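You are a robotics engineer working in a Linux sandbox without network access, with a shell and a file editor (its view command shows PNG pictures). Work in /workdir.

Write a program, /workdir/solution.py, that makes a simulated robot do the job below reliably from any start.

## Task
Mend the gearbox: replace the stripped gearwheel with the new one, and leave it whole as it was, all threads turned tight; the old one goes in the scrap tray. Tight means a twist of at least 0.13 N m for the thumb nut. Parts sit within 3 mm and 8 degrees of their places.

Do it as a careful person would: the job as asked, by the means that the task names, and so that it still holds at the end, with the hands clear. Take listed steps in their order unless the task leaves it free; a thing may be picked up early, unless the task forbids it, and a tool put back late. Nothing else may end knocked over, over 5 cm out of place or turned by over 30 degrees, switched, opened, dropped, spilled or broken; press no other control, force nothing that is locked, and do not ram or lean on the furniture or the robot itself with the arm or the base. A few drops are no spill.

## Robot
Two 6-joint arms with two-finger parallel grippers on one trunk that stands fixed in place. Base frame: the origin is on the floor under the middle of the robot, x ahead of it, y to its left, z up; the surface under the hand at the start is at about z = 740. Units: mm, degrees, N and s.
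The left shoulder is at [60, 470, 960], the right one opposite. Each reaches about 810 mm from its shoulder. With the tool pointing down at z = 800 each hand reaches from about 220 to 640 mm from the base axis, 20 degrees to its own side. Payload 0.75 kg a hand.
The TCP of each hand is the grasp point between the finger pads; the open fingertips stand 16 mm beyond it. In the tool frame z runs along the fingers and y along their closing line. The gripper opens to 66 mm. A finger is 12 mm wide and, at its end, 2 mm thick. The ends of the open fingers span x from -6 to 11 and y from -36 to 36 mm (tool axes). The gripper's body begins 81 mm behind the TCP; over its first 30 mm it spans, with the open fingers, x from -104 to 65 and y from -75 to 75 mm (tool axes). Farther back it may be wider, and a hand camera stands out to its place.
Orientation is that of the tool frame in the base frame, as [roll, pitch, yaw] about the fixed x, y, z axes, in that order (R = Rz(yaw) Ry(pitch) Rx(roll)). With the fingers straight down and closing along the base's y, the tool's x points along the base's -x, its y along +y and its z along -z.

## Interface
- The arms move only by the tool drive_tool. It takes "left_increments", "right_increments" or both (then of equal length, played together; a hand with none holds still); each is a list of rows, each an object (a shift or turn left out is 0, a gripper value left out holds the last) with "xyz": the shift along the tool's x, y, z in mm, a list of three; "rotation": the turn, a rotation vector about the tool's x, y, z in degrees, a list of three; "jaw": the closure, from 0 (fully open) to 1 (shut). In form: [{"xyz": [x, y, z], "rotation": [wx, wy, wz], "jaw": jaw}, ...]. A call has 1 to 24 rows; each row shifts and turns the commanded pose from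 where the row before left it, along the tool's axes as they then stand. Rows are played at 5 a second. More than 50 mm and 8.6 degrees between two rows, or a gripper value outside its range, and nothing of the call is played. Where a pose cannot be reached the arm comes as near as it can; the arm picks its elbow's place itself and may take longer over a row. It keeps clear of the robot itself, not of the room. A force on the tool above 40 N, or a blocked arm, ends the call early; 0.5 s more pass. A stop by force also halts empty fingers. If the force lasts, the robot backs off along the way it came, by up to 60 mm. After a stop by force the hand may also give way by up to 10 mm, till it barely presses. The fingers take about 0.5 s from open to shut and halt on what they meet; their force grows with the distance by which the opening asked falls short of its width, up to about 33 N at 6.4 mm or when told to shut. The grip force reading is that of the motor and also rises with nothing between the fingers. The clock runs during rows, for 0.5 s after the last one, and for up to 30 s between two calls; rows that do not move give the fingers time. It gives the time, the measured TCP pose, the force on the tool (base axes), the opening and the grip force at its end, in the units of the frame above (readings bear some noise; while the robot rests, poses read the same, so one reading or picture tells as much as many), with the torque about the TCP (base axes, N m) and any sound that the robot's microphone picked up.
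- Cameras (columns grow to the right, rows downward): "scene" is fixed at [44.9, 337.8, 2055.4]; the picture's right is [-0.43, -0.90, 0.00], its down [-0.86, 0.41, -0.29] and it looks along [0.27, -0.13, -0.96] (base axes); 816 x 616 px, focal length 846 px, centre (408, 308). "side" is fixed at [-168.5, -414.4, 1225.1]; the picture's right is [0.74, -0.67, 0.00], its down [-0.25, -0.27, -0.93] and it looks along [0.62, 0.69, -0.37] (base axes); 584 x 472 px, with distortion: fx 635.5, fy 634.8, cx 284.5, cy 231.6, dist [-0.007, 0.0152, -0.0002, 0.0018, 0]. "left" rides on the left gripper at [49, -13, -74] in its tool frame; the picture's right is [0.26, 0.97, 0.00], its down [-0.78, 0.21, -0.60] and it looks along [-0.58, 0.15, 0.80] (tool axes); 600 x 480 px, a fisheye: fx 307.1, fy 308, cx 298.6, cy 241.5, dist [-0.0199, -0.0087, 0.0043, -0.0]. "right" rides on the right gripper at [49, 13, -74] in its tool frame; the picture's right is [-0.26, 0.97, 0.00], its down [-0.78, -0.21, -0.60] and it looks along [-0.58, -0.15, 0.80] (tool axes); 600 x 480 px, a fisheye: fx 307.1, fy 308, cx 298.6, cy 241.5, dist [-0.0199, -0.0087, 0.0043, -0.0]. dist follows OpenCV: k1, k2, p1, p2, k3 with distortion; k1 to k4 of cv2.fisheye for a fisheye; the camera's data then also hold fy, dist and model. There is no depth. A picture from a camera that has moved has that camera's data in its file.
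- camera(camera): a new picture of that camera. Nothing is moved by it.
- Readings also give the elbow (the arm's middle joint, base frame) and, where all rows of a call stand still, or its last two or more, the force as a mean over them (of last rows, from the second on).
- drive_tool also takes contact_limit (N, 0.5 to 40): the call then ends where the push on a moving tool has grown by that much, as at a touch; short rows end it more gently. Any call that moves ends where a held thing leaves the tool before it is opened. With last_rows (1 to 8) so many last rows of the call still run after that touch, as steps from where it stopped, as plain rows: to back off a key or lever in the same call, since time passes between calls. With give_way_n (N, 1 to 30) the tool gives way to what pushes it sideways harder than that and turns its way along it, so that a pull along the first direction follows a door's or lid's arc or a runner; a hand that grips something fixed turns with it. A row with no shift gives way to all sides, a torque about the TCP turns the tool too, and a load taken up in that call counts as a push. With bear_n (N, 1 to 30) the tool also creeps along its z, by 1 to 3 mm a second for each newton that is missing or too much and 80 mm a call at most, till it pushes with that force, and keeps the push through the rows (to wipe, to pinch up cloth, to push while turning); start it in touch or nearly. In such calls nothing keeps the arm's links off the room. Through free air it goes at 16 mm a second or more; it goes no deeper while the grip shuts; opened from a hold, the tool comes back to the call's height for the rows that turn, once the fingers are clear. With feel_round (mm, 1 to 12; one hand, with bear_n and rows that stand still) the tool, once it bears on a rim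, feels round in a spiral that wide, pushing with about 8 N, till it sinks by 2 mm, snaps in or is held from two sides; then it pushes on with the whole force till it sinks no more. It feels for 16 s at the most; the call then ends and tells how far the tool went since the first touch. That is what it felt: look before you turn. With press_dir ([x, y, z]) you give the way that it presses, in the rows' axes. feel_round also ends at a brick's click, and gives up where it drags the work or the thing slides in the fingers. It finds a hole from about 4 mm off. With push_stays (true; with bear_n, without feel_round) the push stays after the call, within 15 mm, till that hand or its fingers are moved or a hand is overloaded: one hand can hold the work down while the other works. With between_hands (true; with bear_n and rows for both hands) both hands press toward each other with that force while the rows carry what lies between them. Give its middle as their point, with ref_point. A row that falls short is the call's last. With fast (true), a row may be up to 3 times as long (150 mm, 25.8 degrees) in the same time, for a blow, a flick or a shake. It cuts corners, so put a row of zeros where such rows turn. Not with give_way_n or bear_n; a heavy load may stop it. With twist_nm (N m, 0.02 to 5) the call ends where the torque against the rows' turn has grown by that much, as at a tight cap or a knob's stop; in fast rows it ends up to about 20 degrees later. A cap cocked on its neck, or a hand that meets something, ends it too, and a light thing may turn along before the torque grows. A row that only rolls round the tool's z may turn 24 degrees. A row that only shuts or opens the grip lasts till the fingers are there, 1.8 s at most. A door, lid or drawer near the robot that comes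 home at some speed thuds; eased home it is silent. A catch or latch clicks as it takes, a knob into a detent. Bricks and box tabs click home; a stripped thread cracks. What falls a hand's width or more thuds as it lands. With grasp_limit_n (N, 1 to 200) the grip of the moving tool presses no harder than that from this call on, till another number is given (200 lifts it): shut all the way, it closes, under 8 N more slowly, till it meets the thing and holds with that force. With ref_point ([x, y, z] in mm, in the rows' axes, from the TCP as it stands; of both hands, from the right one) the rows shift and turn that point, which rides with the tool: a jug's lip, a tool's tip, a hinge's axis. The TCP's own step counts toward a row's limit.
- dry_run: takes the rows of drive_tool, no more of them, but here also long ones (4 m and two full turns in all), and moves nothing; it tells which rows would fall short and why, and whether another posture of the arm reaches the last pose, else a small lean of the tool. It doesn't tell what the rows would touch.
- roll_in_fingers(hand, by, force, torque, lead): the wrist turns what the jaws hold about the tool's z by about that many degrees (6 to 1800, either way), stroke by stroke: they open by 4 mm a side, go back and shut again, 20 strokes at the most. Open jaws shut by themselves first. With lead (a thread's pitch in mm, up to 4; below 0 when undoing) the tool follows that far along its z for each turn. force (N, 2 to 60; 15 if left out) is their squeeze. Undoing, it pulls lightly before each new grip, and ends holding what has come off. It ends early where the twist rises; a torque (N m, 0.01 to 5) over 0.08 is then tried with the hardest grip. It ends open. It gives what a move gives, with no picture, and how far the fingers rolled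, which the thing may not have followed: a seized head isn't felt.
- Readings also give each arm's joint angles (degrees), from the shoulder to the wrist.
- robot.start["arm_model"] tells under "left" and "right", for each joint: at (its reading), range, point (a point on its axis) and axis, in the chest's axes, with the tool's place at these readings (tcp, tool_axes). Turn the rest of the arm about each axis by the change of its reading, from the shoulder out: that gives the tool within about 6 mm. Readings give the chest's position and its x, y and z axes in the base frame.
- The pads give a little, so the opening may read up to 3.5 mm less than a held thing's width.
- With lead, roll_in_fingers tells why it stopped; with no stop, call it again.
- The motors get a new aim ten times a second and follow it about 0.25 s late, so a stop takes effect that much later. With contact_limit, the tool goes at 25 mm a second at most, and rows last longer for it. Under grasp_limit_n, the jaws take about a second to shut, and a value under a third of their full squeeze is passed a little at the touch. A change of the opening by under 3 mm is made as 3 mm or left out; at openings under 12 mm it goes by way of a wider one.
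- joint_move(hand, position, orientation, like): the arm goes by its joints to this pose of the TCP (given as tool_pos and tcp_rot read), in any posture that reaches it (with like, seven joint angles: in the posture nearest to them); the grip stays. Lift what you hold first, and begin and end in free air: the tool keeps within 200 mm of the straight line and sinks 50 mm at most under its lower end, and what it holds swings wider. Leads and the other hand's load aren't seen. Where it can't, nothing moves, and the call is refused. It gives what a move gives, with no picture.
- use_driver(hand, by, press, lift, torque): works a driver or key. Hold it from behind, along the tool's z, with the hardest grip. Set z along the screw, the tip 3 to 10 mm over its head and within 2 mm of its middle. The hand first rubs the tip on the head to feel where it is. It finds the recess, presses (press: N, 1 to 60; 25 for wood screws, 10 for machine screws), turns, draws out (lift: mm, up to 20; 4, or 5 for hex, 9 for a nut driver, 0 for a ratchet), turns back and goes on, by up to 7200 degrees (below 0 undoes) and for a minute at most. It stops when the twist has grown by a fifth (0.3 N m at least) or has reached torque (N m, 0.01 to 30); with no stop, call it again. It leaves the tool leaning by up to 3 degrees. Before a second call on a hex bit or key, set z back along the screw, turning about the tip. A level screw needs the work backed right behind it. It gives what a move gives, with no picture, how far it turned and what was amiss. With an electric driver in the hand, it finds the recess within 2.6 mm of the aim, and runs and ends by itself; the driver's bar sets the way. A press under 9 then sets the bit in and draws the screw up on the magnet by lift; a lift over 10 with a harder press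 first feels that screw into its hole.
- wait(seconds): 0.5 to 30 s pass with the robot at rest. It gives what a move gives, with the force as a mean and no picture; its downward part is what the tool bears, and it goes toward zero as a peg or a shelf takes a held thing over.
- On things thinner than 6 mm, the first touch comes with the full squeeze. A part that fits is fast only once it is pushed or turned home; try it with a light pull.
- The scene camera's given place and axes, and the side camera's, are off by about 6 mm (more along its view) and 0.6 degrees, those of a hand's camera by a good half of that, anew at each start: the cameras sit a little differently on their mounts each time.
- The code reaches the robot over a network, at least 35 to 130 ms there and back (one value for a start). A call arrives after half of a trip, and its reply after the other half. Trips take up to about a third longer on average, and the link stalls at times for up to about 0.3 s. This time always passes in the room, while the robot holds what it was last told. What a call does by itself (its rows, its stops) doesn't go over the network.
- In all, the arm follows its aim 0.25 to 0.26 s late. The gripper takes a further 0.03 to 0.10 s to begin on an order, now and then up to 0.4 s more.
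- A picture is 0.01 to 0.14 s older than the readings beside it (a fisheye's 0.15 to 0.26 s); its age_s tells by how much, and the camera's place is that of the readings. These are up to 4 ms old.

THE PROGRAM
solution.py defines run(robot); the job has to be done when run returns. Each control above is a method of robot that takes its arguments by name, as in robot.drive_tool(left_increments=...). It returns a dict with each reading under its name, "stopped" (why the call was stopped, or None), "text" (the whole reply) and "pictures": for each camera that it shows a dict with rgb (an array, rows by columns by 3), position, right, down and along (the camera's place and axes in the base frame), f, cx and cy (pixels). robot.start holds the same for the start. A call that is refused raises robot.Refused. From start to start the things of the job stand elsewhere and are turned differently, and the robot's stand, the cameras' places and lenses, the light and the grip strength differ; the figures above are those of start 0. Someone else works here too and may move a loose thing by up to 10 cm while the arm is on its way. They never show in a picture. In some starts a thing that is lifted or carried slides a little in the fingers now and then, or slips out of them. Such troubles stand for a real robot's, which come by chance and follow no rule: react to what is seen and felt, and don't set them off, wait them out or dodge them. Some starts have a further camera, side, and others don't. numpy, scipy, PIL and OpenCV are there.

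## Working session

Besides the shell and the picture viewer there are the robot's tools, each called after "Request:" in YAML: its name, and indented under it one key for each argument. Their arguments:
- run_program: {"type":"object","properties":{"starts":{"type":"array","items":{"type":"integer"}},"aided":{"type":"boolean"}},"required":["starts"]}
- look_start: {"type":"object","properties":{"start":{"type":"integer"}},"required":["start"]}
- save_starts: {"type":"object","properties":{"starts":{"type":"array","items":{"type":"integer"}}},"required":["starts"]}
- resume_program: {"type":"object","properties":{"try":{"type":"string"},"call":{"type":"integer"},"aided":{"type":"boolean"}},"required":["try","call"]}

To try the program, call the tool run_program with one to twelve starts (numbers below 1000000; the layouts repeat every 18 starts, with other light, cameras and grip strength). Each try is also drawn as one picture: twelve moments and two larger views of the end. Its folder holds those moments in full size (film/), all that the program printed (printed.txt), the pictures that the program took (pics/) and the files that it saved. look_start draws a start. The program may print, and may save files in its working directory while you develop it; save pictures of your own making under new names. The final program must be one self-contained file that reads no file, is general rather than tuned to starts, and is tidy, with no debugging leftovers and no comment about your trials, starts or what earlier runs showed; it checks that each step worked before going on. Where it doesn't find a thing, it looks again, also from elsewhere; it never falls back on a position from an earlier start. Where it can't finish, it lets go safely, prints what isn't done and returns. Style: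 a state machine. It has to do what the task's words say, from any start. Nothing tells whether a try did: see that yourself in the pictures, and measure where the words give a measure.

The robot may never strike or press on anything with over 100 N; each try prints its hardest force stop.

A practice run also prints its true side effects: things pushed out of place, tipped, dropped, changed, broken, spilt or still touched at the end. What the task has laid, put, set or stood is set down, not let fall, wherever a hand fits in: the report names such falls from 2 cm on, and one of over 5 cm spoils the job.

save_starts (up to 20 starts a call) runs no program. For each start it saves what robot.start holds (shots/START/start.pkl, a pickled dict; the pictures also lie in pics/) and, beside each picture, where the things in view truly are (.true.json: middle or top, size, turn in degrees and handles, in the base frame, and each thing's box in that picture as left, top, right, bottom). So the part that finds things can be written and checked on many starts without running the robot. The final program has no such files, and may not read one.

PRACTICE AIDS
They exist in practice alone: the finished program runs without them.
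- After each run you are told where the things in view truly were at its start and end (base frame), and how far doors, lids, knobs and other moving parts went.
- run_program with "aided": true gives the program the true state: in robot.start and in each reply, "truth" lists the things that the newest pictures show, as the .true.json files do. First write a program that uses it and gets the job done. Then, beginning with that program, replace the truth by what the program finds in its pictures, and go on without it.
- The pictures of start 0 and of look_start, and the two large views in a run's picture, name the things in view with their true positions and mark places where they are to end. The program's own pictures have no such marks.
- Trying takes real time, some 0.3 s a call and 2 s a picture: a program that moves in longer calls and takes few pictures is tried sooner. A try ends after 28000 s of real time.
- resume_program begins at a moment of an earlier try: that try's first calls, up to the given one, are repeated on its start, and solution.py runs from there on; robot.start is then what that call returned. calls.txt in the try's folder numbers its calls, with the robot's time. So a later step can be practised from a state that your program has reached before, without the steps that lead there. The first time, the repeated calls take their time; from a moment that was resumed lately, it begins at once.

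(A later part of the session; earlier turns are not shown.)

```bash
cd /workdir/dev; cat p7_job.py
```

```text
from p6_hand import *
from collections import Counter
from enum import Enum, auto
# ------------------------------------------------------------------ the cell: what is where, and handling it

TRAVEL_HEIGHT = BOARD_TOP + 150
SIDE_LIMIT = 505.0  # the hands go no farther to the side than about their own shoulders
EASY_REACH, LEANING_REACH = 548.0, 635.0
# How far a thing may lie from where it is expected: x, y, z in mm and the turns about them in degrees.
FIRST_SIGHT = (10, 10, 8, 4, 4, 5)
SEEN_BEFORE = (3, 3, 2, 1, 1, 2)
JUST_SEEN = (1, 1, 0.4, 0.2, 0.2, 0.6)
LYING = (5, 5, 4, 1.2, 1.2, 5)
IN_FINGERS = (3, 0.7, 3, 2, 2.5, 2)
GOOD_FIT = 0.55
TRAY_SOLIDS = [Solid(0, 0, 0, 22, (50, 50))]
TRAY_FLOOR = 4.0


@dataclass(eq=False)
class Part:
    """A part of the gearbox. It is mounted, in a hand, or lies loose at `pose`."""
    name: str
    solids: list
    look: Look
    width: float
    pinch_height: float
    squeeze: float
    x: float = 0.0
    seat: float = 0.0
    guide_top: float = 0.0
    mounted: bool = True
    rise: float = 0.0
    pose: object = None
    in_hand: object = None
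    parking: object = None
    put_away: bool = False

    @property
    def round(self):
        return np.isscalar(self.look.half)

    @property
    def radius(self):
        return float(np.max(self.look.half))


def nut(name, x):
    return Part(name, nut_solids(), NUT_LOOK, 25.5, 7.0, 15, x, NUT_SEAT, STUD_TOP)


def gear(name, look, mounted):
    return Part(name, gear_solids(), look, 48.5, 4.5, 25, PIN_X, GEAR_SEAT, PIN_TOP, mounted)


class Cell:
    """The robot's knowledge of the workplace, and its ways of looking at things and moving them."""

    def __init__(self, robot):
        self.robot = robot
        self.left, self.right = Arm(robot, "left"), Arm(robot, "right")
        self.nuts = [nut("left thumb nut", -STUD_X), nut("right thumb nut", STUD_X)]
        self.bar = Part("bearing bar", bar_solids(), BAR_LOOK, 21.3, 4.5, 30, 0.0, BAR_SEAT, STUD_TOP)
        self.old_gear = gear("stripped gearwheel", OLD_GEAR_LOOK, True)
        self.new_gear = gear("new gearwheel", NEW_GEAR_LOOK, False)
        self.parts = self.nuts + [self.bar, self.old_gear, self.new_gear]
        self.board = self.box = self.tray = self.parking = None

    # ---- what stands where

    def gearbox(self, without=None):
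        on = [part for part in self.parts if part.mounted and part is not without]
        return gearbox_solids(self.old_gear in on or self.new_gear in on, self.bar in on,
                              {part.x: part.rise for part in self.nuts if part in on})

    def place_of(self, part):
        return self.box @ shift(part.x, 0, part.seat + part.rise) if part.mounted else part.pose

    def loose(self):
        return [part for part in self.parts if not part.mounted and part.in_hand is None and part.pose is not None]

    def awkwardness(self, arm, pose, opening, part, tray=True):
        """A cost for a pose at which the hand takes or leaves a part: stretch, lean, twist and crowding."""
        points = apply(pose, hand_points(opening))
        bodies = [(self.gearbox(without=part), self.box)] + [(TRAY_SOLIDS, self.tray)] * tray \
            + [(other.solids[:1], other.pose) for other in self.loose() if other is not part and not other.put_away]
        across = self.board[:3, 1] * np.sign(self.board[0, 1])
        beyond_board = ((points - self.board[:3, 3]) @ across).max() - BOARD_LOOK.half[1]
        twisted = abs(wrap(yaw_of(pose) - arm.bearing(pose[:3, 3])))
        return (1.5 * max(0.0, arm.span(pose) - EASY_SPAN) + 0.6 * tilt_of(pose) + 0.03 * twisted + 99 * (twisted > 165)
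                + 3 * max(0.0, 10 - clearance(points, bodies)) + 0.3 * max(0.0, beyond_board - 25))

    def yaws_for(self, arm, part, place):
        if part.round:
            return arm.bearing(place[:3, 3]) + np.arange(-150, 151, 15)
        return heading(place[:3, 0]) + np.array([0, 180])

    def choose_grasp(self, arm, part, place):
        """The cost, yaw and lean of the best grasp of a part at a place."""
        point = apply(place, (0, 0, part.pinch_height))
        choices = []
        for lean in LEANS:
            if choices and min(choices)[0] < 0.6 * lean:
                break
            choices += [(self.awkwardness(arm, grasp_pose(point, yaw, lean), part.width + 16, part), yaw, lean)
                        for yaw in self.yaws_for(arm, part, place)]
        return min(choices)

    def choose_parking(self, part):
        """Reserves a free place on the table for a part."""
        grid, radii = self.parking
        room = radii - part.radius
        for other in self.parts:
            lying = other.pose[:3, 3] if other in self.loose() else None
            for point in (other.parking, lying):
                if other is not part and point is not None:
                    room = np.minimum(room, np.linalg.norm((grid - point)[..., :2], axis=2) - other.radius - part.radius)
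        distance = np.linalg.norm((grid - self.box[:3, 3])[..., :2], axis=2)
        reach = np.linalg.norm((grid - self.left.shoulder)[..., :2], axis=2)
        merit = np.minimum(room, 32) - 0.03 * np.abs(distance - 260) - 0.1 * np.abs(reach - np.clip(reach, 280, 480))
        best = np.unravel_index(np.where(grid[..., 1] < SIDE_LIMIT, merit, -np.inf).argmax(), merit.shape)
        note("parking", part.name, grid[best], room[best])
        if room[best] < 10:
            raise Trouble(f"there is no free place for the {part.name}")
        part.parking = grid[best]
        return part.parking

    # ---- moving

    def travel(self, arm, goal, opening=None):
        """Goes to a pose by way of a height at which the hand and its load clear everything."""
        if norm(gap(arm.pose, goal)[:2]) > 40 or abs(wrap(yaw_of(goal) - yaw_of(arm.pose))) > 30:
            if arm.pose[2, 3] < TRAVEL_HEIGHT - 12:
                arm.move(raised(arm.pose, TRAVEL_HEIGHT - arm.pose[2, 3]))
            if goal[2, 3] < TRAVEL_HEIGHT - 12:
                arm.move(raised(goal, TRAVEL_HEIGHT - goal[2, 3]), opening=opening)
        arm.move(goal, opening=opening)

    def rest(self, arm):
        home = frame(pointing_down(0), (290, arm.shoulder[1], 990))
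        if norm(gap(arm.pose, home)[:3]) > 30:
            self.travel(arm, home)

    def make_way(self, arm):
        self.rest(self.right if arm is self.left else self.left)

    # ---- looking

    def scene_pictures(self):
        for camera in ("scene", "side"):
            if camera in self.robot.start["pictures"]:
                yield Picture(self.robot.camera(camera=camera)["pictures"][camera])

    def pictures_around(self, arm, point, distance):
        """Pictures of a place from above it and then from all around."""
        for x, y in ((0, 0), (0, 100), (0, -100), (-90, 0), (80, 0)):
            aim = np.asarray(point) + (x, y, 0)
            aim[1] = np.clip(aim[1], -SIDE_LIMIT, SIDE_LIMIT)
            self.travel(arm, view_pose(arm, aim, distance))
            yield arm.picture()

    def load_of(self, arm):
        return [(arm.load.solids, arm.pose @ arm.load.in_hand)] if arm.load else []

    def accept_gearbox(self, arm, seen):
        """The gearbox stands level on the board, so what it seems to lack of that is the arm's own error."""
        before = arm.pose
        arm.correct(levelled(seen, BOARD_TOP) @ inv(seen) @ before)
        new = levelled(arm.pose @ inv(before) @ seen, BOARD_TOP)
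        note("      fix", gap(before, arm.pose)[2:5], "box", gap(self.box, new)[[0, 1, 5]], "tool", apply(inv(new), arm.pose[:3, 3]))
        self.box = new

    def fix(self, arm, spread=SEEN_BEFORE, radius=10):
        """Takes a close look at the gearbox, and returns the picture."""
        picture = arm.picture()
        seen, score = locate(picture, self.gearbox(), self.box, spread, self.load_of(arm), radius)
        snap("fix", picture, arm, G=self.box, M=seen, S=self.gearbox(), others=self.load_of(arm))
        note("   score", score)
        if score < GOOD_FIT:
            raise Trouble("the gearbox is not where it was")
        self.accept_gearbox(arm, seen)
        picture.pose = arm.pose @ arm.mount
        return picture

    def gearbox_guesses(self, picture):
        """Ever more poses at which to search: the last one, those of the blue bar, then all around."""
        yield [self.box]
        if self.bar.mounted:
            for _, pose in find_shapes(picture, GEARBOX_LOOK, self.box[:3, 3], 150, BOARD_TOP, 0.6)[:2]:
                yield [pose @ frame(rot_z(180 * (pose[:3, 0] @ self.box[:3, 0] < 0)))]
        yield [shift(x, y) @ self.box @ frame(rot_z(yaw))
               for x in range(-100, 101, 50) for y in range(-100, 101, 50) for yaw in range(-40, 41, 8)]

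    def find_gearbox(self, arm):
        self.make_way(arm)
        solids = self.gearbox()
        for picture in self.pictures_around(arm, apply(self.box, (0, 0, 60)), 130):
            others = self.load_of(arm)
            for guesses in self.gearbox_guesses(picture):
                if len(guesses) > 1:
                    slid = sorted((slide(picture, solids, guess, 45, others) for guess in guesses), key=lambda s: -s[0])
                    guesses = [levelled(pose, BOARD_TOP) for _, pose in slid[:5]]
                seen, score = max((locate(picture, solids, guess, FIRST_SIGHT, others, 50, (-4, 0, 4), (-8, 0, 8))
                                   for guess in guesses), key=lambda fit: fit[1])
                snap("findbox", picture, arm, G=self.box, M=seen, S=solids, others=others)
                note("   find box", score)
                if score > GOOD_FIT + 0.1:
                    self.accept_gearbox(arm, seen)
                    picture.pose = arm.pose @ arm.mount
                    return picture
        raise Trouble("the gearbox cannot be found")

    def floor_at(self, point):
        on_board = (np.abs(apply(inv(self.board), point)[:2]) < BOARD_LOOK.half).all()
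        return BOARD_TOP if on_board else TABLE_TOP

    def spot(self, picture, part, radius):
        """The pose of a loose part that a hand's picture shows within `radius` of its last place, or None."""
        centre = part.pose[:3, 3]
        found = [pose for _, pose in find_shapes(picture, part.look, centre, radius, self.floor_at(centre), 0.6)[:6]]
        taken = [self.place_of(other)[:2, 3] for other in self.parts
                 if other is not part and other.look is part.look and other.in_hand is None]
        for pose in sorted(found, key=lambda pose: norm(pose[:3, 3] - centre)):
            seen, score = locate(picture, part.solids, pose, (5, 5, 8, 1.2, 1.2, 5), (), 8, (0,), (-9, 0, 9))
            snap("spot", picture, None, G=pose, M=seen, S=part.solids)
            note("   spot", part.name, score, gap(part.pose, seen))
            if score > GOOD_FIT and not any(norm(seen[:2, 3] - xy) < 16 for xy in taken):
                return seen
        return None

    def find_part(self, arm, part):
        """Finds a loose part near its last place or, failing that, wherever the fixed cameras show its like."""
        self.make_way(arm)
        for picture in self.pictures_around(arm, part.pose[:3, 3], 165):
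            seen = self.spot(picture, part, 220)
            if seen is not None:
                part.pose = seen
                return
        self.rest(arm)
        last = part.pose
        for overview in list(self.scene_pictures()):
            for _, part.pose in find_shapes(overview, part.look, self.board[:3, 3], 500, TABLE_TOP, 0.7)[:4]:
                if arm.reach(part.pose[:3, 3]) < 700:
                    seen = self.spot(next(self.pictures_around(arm, part.pose[:3, 3], 165)), part, 60)
                    if seen is not None:
                        part.pose = seen
                        return
        part.pose = last
        raise Trouble(f"the {part.name} cannot be found")

    def look_closer(self, arm, part):
        if part.mounted:
            self.fix(arm)
            return
        picture = arm.picture()
        seen, score = locate(picture, part.solids, part.pose, LYING, (), 20, (0,), (-3, 0, 3))
        snap("closer", picture, arm, G=part.pose, M=seen, S=part.solids)
        note("   closer", score, gap(part.pose, seen))
        if score < GOOD_FIT - 0.1:
            raise Trouble(f"the {part.name} is not where it was")
        part.pose = seen

    def check_hold(self, arm, picture=None):
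        """Sees how the load sits in the fingers."""
        part = arm.load
        if arm.opening < part.width - 5:
            raise Trouble(f"the {part.name} has slipped out")
        picture = picture or arm.picture()
        seen, score = locate(picture, part.solids, arm.pose @ part.in_hand, IN_FINGERS, (), 14, (0,), (-4, 0, 4))
        snap("held", picture, arm, G=arm.pose @ part.in_hand, M=seen, S=part.solids)
        note("   held", score, "chg", gap(part.in_hand, inv(arm.pose) @ seen), "at", (inv(arm.pose) @ seen)[:3, 3], arm.opening)
        if score < GOOD_FIT - 0.1:
            raise Trouble(f"the {part.name} sits askew in the fingers")
        part.in_hand = inv(arm.pose) @ seen

    def height_on_gearbox(self, picture, part, spread=3.0):
        """How far above its seat a part is seen, and how well it is seen."""
        body = [(self.gearbox(without=part), self.box)]
        seat = self.box @ shift(part.x, 0, part.seat)
        fits = [refine(picture, part.solids, raised(seat, part.rise + dz), raised(seat, part.rise),
                       (0.3, 0.3, spread, 0.5, 0.5, 0.3), body, (4, 3, 2, 2)) for dz in spread * np.arange(-1, 1.1, 0.5)]
        seen, score = max(fits, key=lambda fit: fit[1])
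        note("   height", part.name, seen[2, 3] - seat[2, 3], score)
        return seen[2, 3] - seat[2, 3], score

    # ---- taking and leaving

    def close_on(self, arm, part, yaw, lean, squeeze):
        """Comes down on a part in steps, each with a fresh look, and shuts the fingers on it."""
        def grasp():
            place = self.place_of(part)
            along = yaw if part.round else yaw + wrap(heading(place[:3, 0]) - yaw, 180)
            return grasp_pose(apply(place, (0, 0, part.pinch_height)), along, lean)

        for height in (55, 18):
            self.travel(arm, raised(grasp(), height), opening=min(FULL_OPENING, part.width + 18))
            self.look_closer(arm, part)
        arm.move(grasp(), step=8)
        arm.settle(grasp(), loose=1.5)
        note("   grasp", part.name, yaw, lean, gap(grasp(), arm.pose))
        arm.shut(squeeze)
        if abs(arm.opening - part.width) > 4:
            raise Trouble(f"the fingers have missed the {part.name}")

    def lift(self, arm, part):
        """Draws a gripped part straight up, off its pins if it is on any, and sees that it has come along."""
        start, height = arm.pose, (part.guide_top - part.seat - part.rise if part.mounted else 0) + 12
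        part.pose = self.place_of(part)
        arm.load, part.in_hand, part.mounted, part.put_away = part, inv(start) @ part.pose, False, False
        arm.move(raised(start, height), step=4, learn=False)
        arm.move(raised(start, height + 15))
        self.check_hold(arm)

    def pick_up(self, arm, part):
        if arm.load is part:
            return
        if part.mounted:
            self.find_gearbox(arm)
        else:
            self.find_part(arm, part)
        cost, yaw, lean = self.choose_grasp(arm, part, self.place_of(part))
        note("   grasp cost", cost)
        self.close_on(arm, part, yaw, lean, part.squeeze)
        self.lift(arm, part)

    def let_go(self, arm, part, spare=12):
        start = arm.pose
        arm.open(part.width + spare)
        arm.load = part.in_hand = None
        arm.move(raised(start, 35), step=12)

    def set_down(self, arm, part, point, tray=True):
        """Lowers the load till it stands at a point, and lets go of it."""
        def pose_for(yaw, lean):
            tool = carried_level(part.in_hand, point, yaw)
            return frame(turn(-lean * tool[:3, 1]), point + (0, 0, 0.012 * lean * part.radius)) @ shift(*-point) @ tool

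        spare = 12 if tray else 8
        _, yaw, lean = min((self.awkwardness(arm, pose_for(yaw, lean), part.width + spare, part, tray) + lean, yaw, lean)
                           for yaw in arm.bearing(point) + np.arange(-90, 91, 15) for lean in LEANS[:5])
        self.travel(arm, raised(pose_for(yaw, lean), 35))
        self.check_hold(arm)
        goal = pose_for(yaw, lean)
        arm.move(raised(goal, 9), step=10)
        arm.settle(moved(goal, np.r_[8 * arm.drift(point), 0, 0, 0]), loose=4, tries=2)
        arm.dip(5 - gap(arm.pose, goal)[2])
        note("   set down", part.name, yaw, lean, gap(goal, arm.pose))
        if gap(goal, arm.pose)[2] > 8:
            raise Trouble(f"the {part.name} has not come down to the surface")
        part.pose = levelled(arm.pose @ part.in_hand, point[2])
        self.let_go(arm, part, spare)

    def park(self, arm, part):
        self.pick_up(arm, part)
        self.set_down(arm, part, self.choose_parking(part))

    def slide_gearbox(self, target):
        """Takes the gearbox by its bar and shifts it with most of its weight borne, lest the board come along."""
        arm, bar = self.left, self.bar
        self.find_gearbox(arm)
        farther = max(self.box, target, key=lambda pose: arm.reach(pose[:3, 3]))
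        here, self.box = self.box, farther
        _, yaw, lean = self.choose_grasp(arm, bar, self.place_of(bar))
        self.box = here
        self.close_on(arm, bar, yaw + heading(here[:3, 0]) - heading(farther[:3, 0]), lean, 200)
        hold = inv(self.box) @ arm.pose
        try:
            for pose, step in ((self.box, 3), (target, 6)):
                arm.move(raised(pose @ hold, 8 * (arm.reach(pose[:3, 3]) / 470) ** 2), step=step, learn=False)
                note("   slid", gap(pose @ hold, arm.pose))
            arm.move(raised(target @ hold, -1), step=3, learn=False)
        finally:
            self.box = levelled(arm.pose @ inv(hold), BOARD_TOP)
        self.let_go(arm, bar, 20)
        self.find_gearbox(arm)

    def mount(self, arm, part):
        """Finds the tips of the pins with the part in the hand, slides it down on them and lets go."""
        tip = apply(self.box, (part.x, 0, part.guide_top))
        seat = self.box @ shift(part.x, 0, part.seat)
        _, yaw = min((self.awkwardness(arm, carried_level(part.in_hand, seat[:3, 3], yaw), part.width + 10, part), yaw)
                     for yaw in self.yaws_for(arm, part, seat))

        def holding(height, aside=(0, 0, 0)):
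            point = apply(self.box, (part.x, 0, height)) + aside
            if part.round:
                return carried_level(part.in_hand, point, yaw)
            poses = [frame(self.box[:3, :3] @ rot_z(end), point) @ inv(part.in_hand) for end in (0, 180)]
            return min(poses, key=lambda pose: abs(wrap(yaw_of(pose) - yaw)))

        def above_tip():
            return apply(inv(self.box) @ arm.pose, part.in_hand[:3, 3]) - (part.x, 0, part.guide_top)

        beside = pointing_down(yaw) @ (0, 24, 0) * (not part.round)
        self.travel(arm, holding(STUD_TOP + 30, beside))
        self.check_hold(arm, self.fix(arm, FIRST_SIGHT, 40))
        for attempt in range(10):
            arm.move(holding(part.guide_top + 5, beside))
            self.check_hold(arm, self.fix(arm))
            search = rot_z(137.5 * attempt) @ (0.35 * np.sqrt(max(0, attempt - 2)), 0, 0)
            drift = arm.drift(tip)
            arm.move(holding(part.guide_top, 4 * drift + search), step=10)
            ok = arm.settle(holding(part.guide_top, 3.5 * drift + search), loose=0.7, tries=8, drift=drift, yaw=3 if part.round else 0.3)
            b = above_tip()
            arm.dip(above_tip()[2] + 5)
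            self.check_hold(arm)
            note("PROBE", attempt, ok, b, above_tip())
            if above_tip()[2] < -2.4:
                break
            arm.move(holding(part.guide_top + 5), step=5, learn=False)
        else:
            raise Trouble(f"the {part.name} does not find its place")
        part.rise = THREAD_LENGTH if part in self.nuts else 0.0
        arm.move(holding(part.seat + part.rise - 2), step=3, learn=False)
        self.check_hold(arm)
        note("   seated", above_tip() + (0, 0, part.guide_top - part.seat - part.rise))
        if above_tip()[2] + part.guide_top > part.seat + part.rise + 4:
            raise Trouble(f"the {part.name} sticks above its seat")
        part.mounted = True
        self.let_go(arm, part, 10)
        self.height_on_gearbox(self.fix(arm), part)
```

```bash
cd /workdir/dev; cat p8_states.py dev.py devlog.py ed.py t17.py
```

```text
from p7_job import *
# ------------------------------------------------------------------ the job

STROKE = 330.0
STROKE_RISE = THREAD_PITCH * STROKE / 360
TIGHT = 0.28  # N m as read; the wrist's friction takes up to 0.1 of it
TRIES = 5


class State(Enum):
    GET_READY = "getting ready"
    SURVEY = "finding the gearbox, the new gearwheel and the scrap tray"
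    DRAW_NEAR = "drawing the gearbox within reach"
    REMOVE_NUTS = "taking the thumb nuts off"
    REMOVE_BAR = "taking the bearing bar off"
    SCRAP_GEAR = "putting the stripped gearwheel in the scrap tray"
    FIT_GEAR = "fitting the new gearwheel"
    FIT_BAR = "fitting the bearing bar"
    FIT_NUTS = "screwing the thumb nuts tight"
    PUT_BACK = "putting the gearbox back"
    INSPECT = "checking the mended gearbox"
    DONE = "done"


class Job(Cell):
    """The state machine. Each state returns the next one, or raises Trouble and is entered again."""

    def __init__(self, robot):
        super().__init__(robot)
        self.state = State.GET_READY
        self.troubles = Counter()
        self.home = None
        self.tight = set()

    def run(self):
        while self.state is not State.DONE:
            self.checkpoint()  # dev
            try:
                self.state = getattr(self, self.state.name.lower())()
            except (Trouble, self.robot.Refused) as trouble:
                print(f"While {self.state.value}: {trouble}.")
                self.troubles[self.state] += 1
                self.recover()
                if self.troubles[self.state] >= TRIES:
                    return self.give_up()
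        print("The gearbox is mended.")

    # ---- states

    def get_ready(self):
        for arm in (self.left, self.right):
            arm.sync()
            self.rest(arm)
            arm.calibrate()
        return State.SURVEY

    def survey(self):
        arm = self.left
        for picture in self.overviews():
            self.board = self.best(self.board, picture, BOARD_LOOK, (420, 0), 400, 0.55)
            if self.board is not None:
                centre = self.board[:3, 3]
                self.box = self.best(self.box, picture, GEARBOX_LOOK, centre, 220, 0.8)
                self.tray = self.best(self.tray, picture, TRAY_LOOK, centre, 380, 0.7)
                self.new_gear.pose = self.best(self.new_gear.pose, picture, NEW_GEAR_LOOK, centre, 380, 0.85)
            if all(pose is not None for pose in (self.box, self.tray, self.new_gear.pose)):
                break
        else:
            raise Trouble("not everything is in sight")
        rough = self.box
        picture = self.find_gearbox(arm)
        error = shift(*gap(rough, self.box)[:2])
        if norm(error[:3, 3]) < 40:
            self.board, self.tray, self.new_gear.pose = error @ self.board, error @ self.tray, error @ self.new_gear.pose
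        ring = [(PIN_X + 20 * np.cos(a), side * 20 * np.sin(a), 70) for a in np.radians(range(50, 131, 10)) for side in (1, -1)]
        ochre = [np.nansum(log_colours(picture, apply(self.box @ frame(rot_z(end)), [ring])) @ YELLOW) for end in (0, 180)]
        note("ochre", ochre)
        self.box = self.box @ frame(rot_z(180 * np.argmax(ochre)))
        grid = level_grid((400, arm.shoulder[1] - 30), 44, 4.0, TABLE_TOP)
        self.travel(arm, frame(pointing_down(0), (350, arm.shoulder[1] - 20, 1040)), opening=FULL_OPENING)
        picture = arm.picture()
        snap("parking", picture, arm)
        self.parking = grid, bare_radii(picture, grid, 4.0)
        self.choose_parking(self.bar)
        return State.DRAW_NEAR

    def draw_near(self):
        gear = self.new_gear
        target = self.working_place()
        note("work place", gap(self.box, target)[[0, 1, 5]])
        here, self.box = self.box, target
        cost, _, lean = self.choose_grasp(self.left, gear, gear.pose)
        self.box = here
        if self.left.load or lean or cost > 20 or self.swept_clearance(target, gear.pose[None, :3, 3]) < gear.radius + 12:
            self.park(self.left, gear)
        if norm(gap(self.box, target)) > 8:
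            if self.home is None:
                self.home = self.box
            self.slide_gearbox(target)
            if self.overreach(self.box) > 12:
                raise Trouble("the gearbox is still out of reach")
        return State.REMOVE_NUTS

    def remove_nuts(self):
        for part in self.nuts:
            if part.mounted:
                self.unscrew(part)
            if not part.put_away:
                self.park(self.left, part)
                part.put_away = True
        return State.REMOVE_BAR

    def remove_bar(self):
        self.park(self.left, self.bar)
        return State.SCRAP_GEAR

    def scrap_gear(self):
        gear = self.old_gear
        arm = next((arm for arm in (self.left, self.right) if arm.load), None) or self.scrap_arm()
        self.pick_up(arm, gear)
        self.find_tray(arm)
        centre = apply(self.tray, (0, 0, TRAY_FLOOR))
        nearer = np.clip(arm.reach(centre) - 600, 0, 10) * unit((arm.shoulder - centre) * (1, 1, 0))
        self.set_down(arm, gear, centre + nearer, tray=False)
        gear.put_away = True
        return State.FIT_GEAR

    def fit_gear(self):
        self.fit(self.new_gear)
        return State.FIT_BAR

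    def fit_bar(self):
        self.fit(self.bar)
        return State.FIT_NUTS

    def fit_nuts(self):
        for part in reversed(self.nuts):
            if part not in self.tight:
                self.fit(part)
                self.screw_down(part)
                self.tight.add(part)
        return State.PUT_BACK

    def put_back(self):
        if self.home is not None:
            self.slide_gearbox(self.home)
        return State.INSPECT

    def inspect(self):
        picture = self.find_gearbox(self.left)
        for part in self.nuts + [self.bar]:
            self.height_on_gearbox(picture, part)
        self.rest(self.left)
        return State.DONE

    # ---- the survey

    def overviews(self):
        for arm in (self.left, self.right):
            self.rest(arm)
        for picture in self.scene_pictures():
            snap("scene", picture)
            yield picture
        for arm in (self.left, self.right):
            self.make_way(arm)
            centre = (400, 0) if self.board is None else self.board[:2, 3]
            yield from self.pictures_around(arm, (centre[0], centre[1] + 0.2 * arm.shoulder[1], BOARD_TOP), 260)

    @staticmethod
    def best(known, picture, look, centre, radius, least):
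        if known is not None:
            return known
        found = find_shapes(picture, look, np.asarray(centre, float), radius, BOARD_TOP, least)
        note("   survey", look.half, [(round(s, 2), M[:2, 3]) for s, M in found[:2]])
        return found[0][1] if found else None

    def find_tray(self, arm):
        for picture in self.pictures_around(arm, self.tray[:3, 3], 190):
            snap("tray", picture, arm)
            found = self.best(None, picture, TRAY_LOOK, self.tray[:3, 3], 200, 0.6)
            if found is not None:
                self.tray = found
                return
        raise Trouble("the scrap tray cannot be found")

    # ---- the place to work at

    def scrap_arm(self):
        """The left arm does all the work, except that the right one serves a tray which is beyond its reach."""
        left, right = (arm.reach(self.tray[:3, 3]) for arm in (self.left, self.right))
        return self.left if left < max(right, LEANING_REACH + 25) else self.right

    def overreach(self, box):
        """By how much a gearbox at this pose lies too far from the arms that are to work on it."""
        studs = max(self.left.reach(apply(box, (x, 0, 0))) for x in (-STUD_X, STUD_X))
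        pin = self.scrap_arm().reach(apply(box, (PIN_X, 0, 0)))
        return max(0.0, studs - EASY_REACH) + 0.5 * max(0.0, pin - LEANING_REACH)

    def swept_clearance(self, target, points):
        foot, way = gearbox_solids(False, False, {})[:1], gap(self.box, target)
        return clearance(points * (1, 1, 0), [(foot, moved(self.box, way * t)) for t in (0.25, 0.5, 0.75, 1)])

    def working_place(self):
        """The nearest pose on the board at which the gearbox is within easy reach."""
        if self.overreach(self.box) < 6:
            return self.box
        corners = [(x, y, 0) for x in (-78, 78) for y in (-36, 36)]
        tray = apply(self.tray, TRAY_SOLIDS[0].rim[::4, :3])
        places = []
        for x, y, yaw in itertools.product(range(-160, 161, 10), range(-160, 161, 10), range(-30, 31, 10)):
            pose = moved(self.box, np.array((x, y, 0, 0, 0, yaw), float))
            if (np.abs(apply(inv(self.board) @ pose, corners)[:, :2]) < np.array(BOARD_LOOK.half) - 6).all():
                places.append((np.hypot(x, y) + abs(yaw) + 8 * self.overreach(pose), pose))
        places.sort(key=lambda place: place[0])
        return next((pose for _, pose in places if self.swept_clearance(pose, tray) > 10), self.box)

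    # ---- fitting parts

    def fit(self, part):
        if not part.mounted:
            self.pick_up(self.left, part)
            self.mount(self.left, part)

    def grip_nut(self, part, twist, squeeze):
        """Grips a nut on its stud, on the wrist's axis and with the wrist turned by `twist` from its middle."""
        arm = self.left

        def grasp():
            top = apply(self.place_of(part), (0, 0, part.pinch_height + PINCH[2]))
            return frame(pointing_down(arm.bearing(top) + twist), top)

        turn_back = wrap(yaw_of(arm.pose) - arm.bearing(arm.pose[:3, 3])) - twist
        if norm(gap(arm.pose, grasp())[:3]) > 8:
            self.find_gearbox(arm)
            self.travel(arm, raised(grasp(), 25), opening=42)
            self.fix(arm)
            arm.move(grasp(), step=8)
        else:
            arm.open(42)
            arm.spin(turn_back)
        height, score = self.height_on_gearbox(self.fix(arm), part, 1.5)
        if score < GOOD_FIT - 0.1:
            raise Trouble(f"the {part.name} is not on its stud")
        part.rise = max(0.0, height)
        arm.settle(grasp(), loose=1.3, tries=4)
        arm.shut(squeeze)
        if abs(arm.opening - part.width) > 3:
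            raise Trouble(f"the fingers have missed the {part.name}")

    def unscrew(self, part):
        arm = self.left
        for _ in range(12):
            self.grip_nut(part, -STROKE / 2, 30 if part.rise < 0.5 else part.squeeze)
            arm.spin(-STROKE, STROKE_RISE)
            free = part.rise + STROKE_RISE > THREAD_LENGTH + 0.25
            part.rise = min(THREAD_LENGTH, part.rise + STROKE_RISE)
            note("   undone", part.rise, arm.torque)
            if free:
                return self.lift(arm, part)
        raise Trouble(f"the {part.name} does not come off")

    def screw_down(self, part):
        """Runs a nut down with a grip so light that it slips at the end, then tightens it by the torque."""
        arm = self.left
        for _ in range(10):
            self.grip_nut(part, STROKE / 2, 8)
            for third in range(3):
                arm.spin(STROKE / 3, -THREAD_PITCH * (3 if third == 0 and part.rise > 5 else 0.3))
                part.rise = max(0.0, part.rise - THREAD_PITCH * STROKE / 3 / 360)
                note("   run", part.rise, arm.torque, arm.opening)
                if arm.torque > 0.12 and part.rise < 1.5:
                    break
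            else:
                continue
            break
        part.rise = 0.0
        self.grip_nut(part, 60, 30)
        readings = [0.0]
        while np.mean(readings[-2:]) < TIGHT:
            if len(readings) > 40:
                raise Trouble(f"the {part.name} does not get tight")
            arm.spin(3)
            readings.append(arm.torque)
        note("   tight", np.array(readings))
        self.let_go(arm, part, 16)

    # ---- troubles

    def recover(self):
        raise SystemExit("dev stop")

    def give_up(self):
        pass


def run(robot):
    Job(robot).run()
from p8_states import *
import devlog,pickle,os,time,glob
class Rob:
    def __init__(s,r,n=0): s.r=r;s.n=n;s.start=r.start;s.Refused=r.Refused;s.clock=0
    def __getattr__(s,k):
        f=getattr(s.r,k)
        def g(**kw):
            s.n+=1;x=f(**kw);s.clock=x.get('clock',s.clock)
            t=[l for l in x['text'].split('\n') if 'sound' in l.lower() or 'heard' in l.lower()]
            if t or x.get('stopped'): note('  !!',s.n,s.clock,x.get('stopped'),t);print('!!',s.n,x.get('stopped'),t)
            return x
        return g
def truth(job,*names):
    T=job.robot.camera(camera='scene').get('truth',[])
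    note('  TRUE',[(t['name'],t['centre'],t['yaw'],t['tilt']) for t in T if t['name'] in names])
def checkpoint(job,tag=None):
    r=job.robot;tag=tag or job.state.name
    note('==',tag,'call',r.n,'clock',r.clock)
    job.robot=job.left.robot=job.right.robot=None
    pickle.dump((job,r.n,[k for k in r.start['pictures']]),open('ck_%04d_%s.pkl'%(r.n,tag),'wb'))
    job.robot=job.left.robot=job.right.robot=r
    if job.state.name in STOP: raise SystemExit('stop')
Job.checkpoint=checkpoint
STOP=[]
def start(robot,stop=()):
    STOP[:]=stop
    job=Job(Rob(robot))
    try: job.run()
    except SystemExit as e: print('EXIT',e)
def restore(robot,run,call):
    job,n,cams=pickle.load(open(glob.glob('/workdir/runs/%s*/ck_%04d_*.pkl'%(run,call))[0],'rb'))
    r=Rob(robot,n);r.start=dict(robot.start,pictures=dict.fromkeys(cams));job.robot=job.left.robot=job.right.robot=r
    return job
def resume(robot,run,call,stop=()):
    STOP[:]=stop
    try: restore(robot,run,call).run()
    except SystemExit as e: print('EXIT',e)
import numpy as np,pickle,os
np.set_printoptions(precision=2,suppress=True,linewidth=200)
STATE=dict(n=0,on=True,keep=True)
def note(*a):
    if STATE['on']:
        with open('log.txt','a') as f: print(*['%.2f'%x if isinstance(x,(float,np.floating)) else x for x in a],file=f)
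def snap(tag,picture,arm=None,**kw):
    if not STATE['keep']: return
    import cv2
    STATE['n']+=1;os.makedirs('shots',exist_ok=True);p=picture
    d=dict(tag=tag,png=cv2.imencode('.png',p.rgb)[1],focal=p.focal,centre=p.centre,dist=p.dist,fisheye=p.fisheye,pose=p.pose,**kw)
    if arm is not None: d.update(mount=arm.mount,opening=arm.opening,read=arm.read,joints=arm.joints,offsets=arm.offsets.copy(),side=arm.side)
    pickle.dump(d,open('shots/%03d_%s.pkl'%(STATE['n'],tag),'wb'))
def record(arm,before,q,ways,step,learn):
    with open('moves.pkl','ab') as f: pickle.dump(dict(side=arm.side,before=before,q=q,after=arm.joints,way=ways[-1],n=len(ways),step=step,learn=learn,edge=arm.breakaway.copy(),load=arm.load and arm.load.name,reach=arm.reach(arm.read[:3,3]),err=(arm.read-arm.forward(q)[0])[:3,3]),f)
def sub(f,*pairs):
    s=open('/workdir/dev/'+f).read()
    for a,b in zip(pairs[::2],pairs[1::2]):
        assert s.count(a)==1,(f,s.count(a),a)
        s=s.replace(a,b)
    open('/workdir/dev/'+f,'w').write(s)
def between(f,a,b,new):
    s=open('/workdir/dev/'+f).read();assert s.count(a)==1,(a,s.count(a));i=s.index(a);j=s.index(b,i+1) if b else len(s)
    open('/workdir/dev/'+f,'w').write(s[:i]+new+s[j:])
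import pickle,sys,numpy as np
np.set_printoptions(precision=2,suppress=True,linewidth=220)
def moves(run):
    out=[]
    with open('/workdir/runs/%s/moves.pkl'%run,'rb') as f:
        while True:
            try: out.append(pickle.load(f))
            except EOFError: return out
if __name__=='__main__':
    M=moves(sys.argv[1]);print(len(M))
    for i,m in list(enumerate(M))[int(sys.argv[2]):int(sys.argv[3])]:
        print(i,m['n'],'r%d'%m['reach'],'dq',m['q']-m['before'],'e',m['after']-m['q'],'xyz',m['err'].round(1),m['edge'][:,1],m['edge'][:,2])
```

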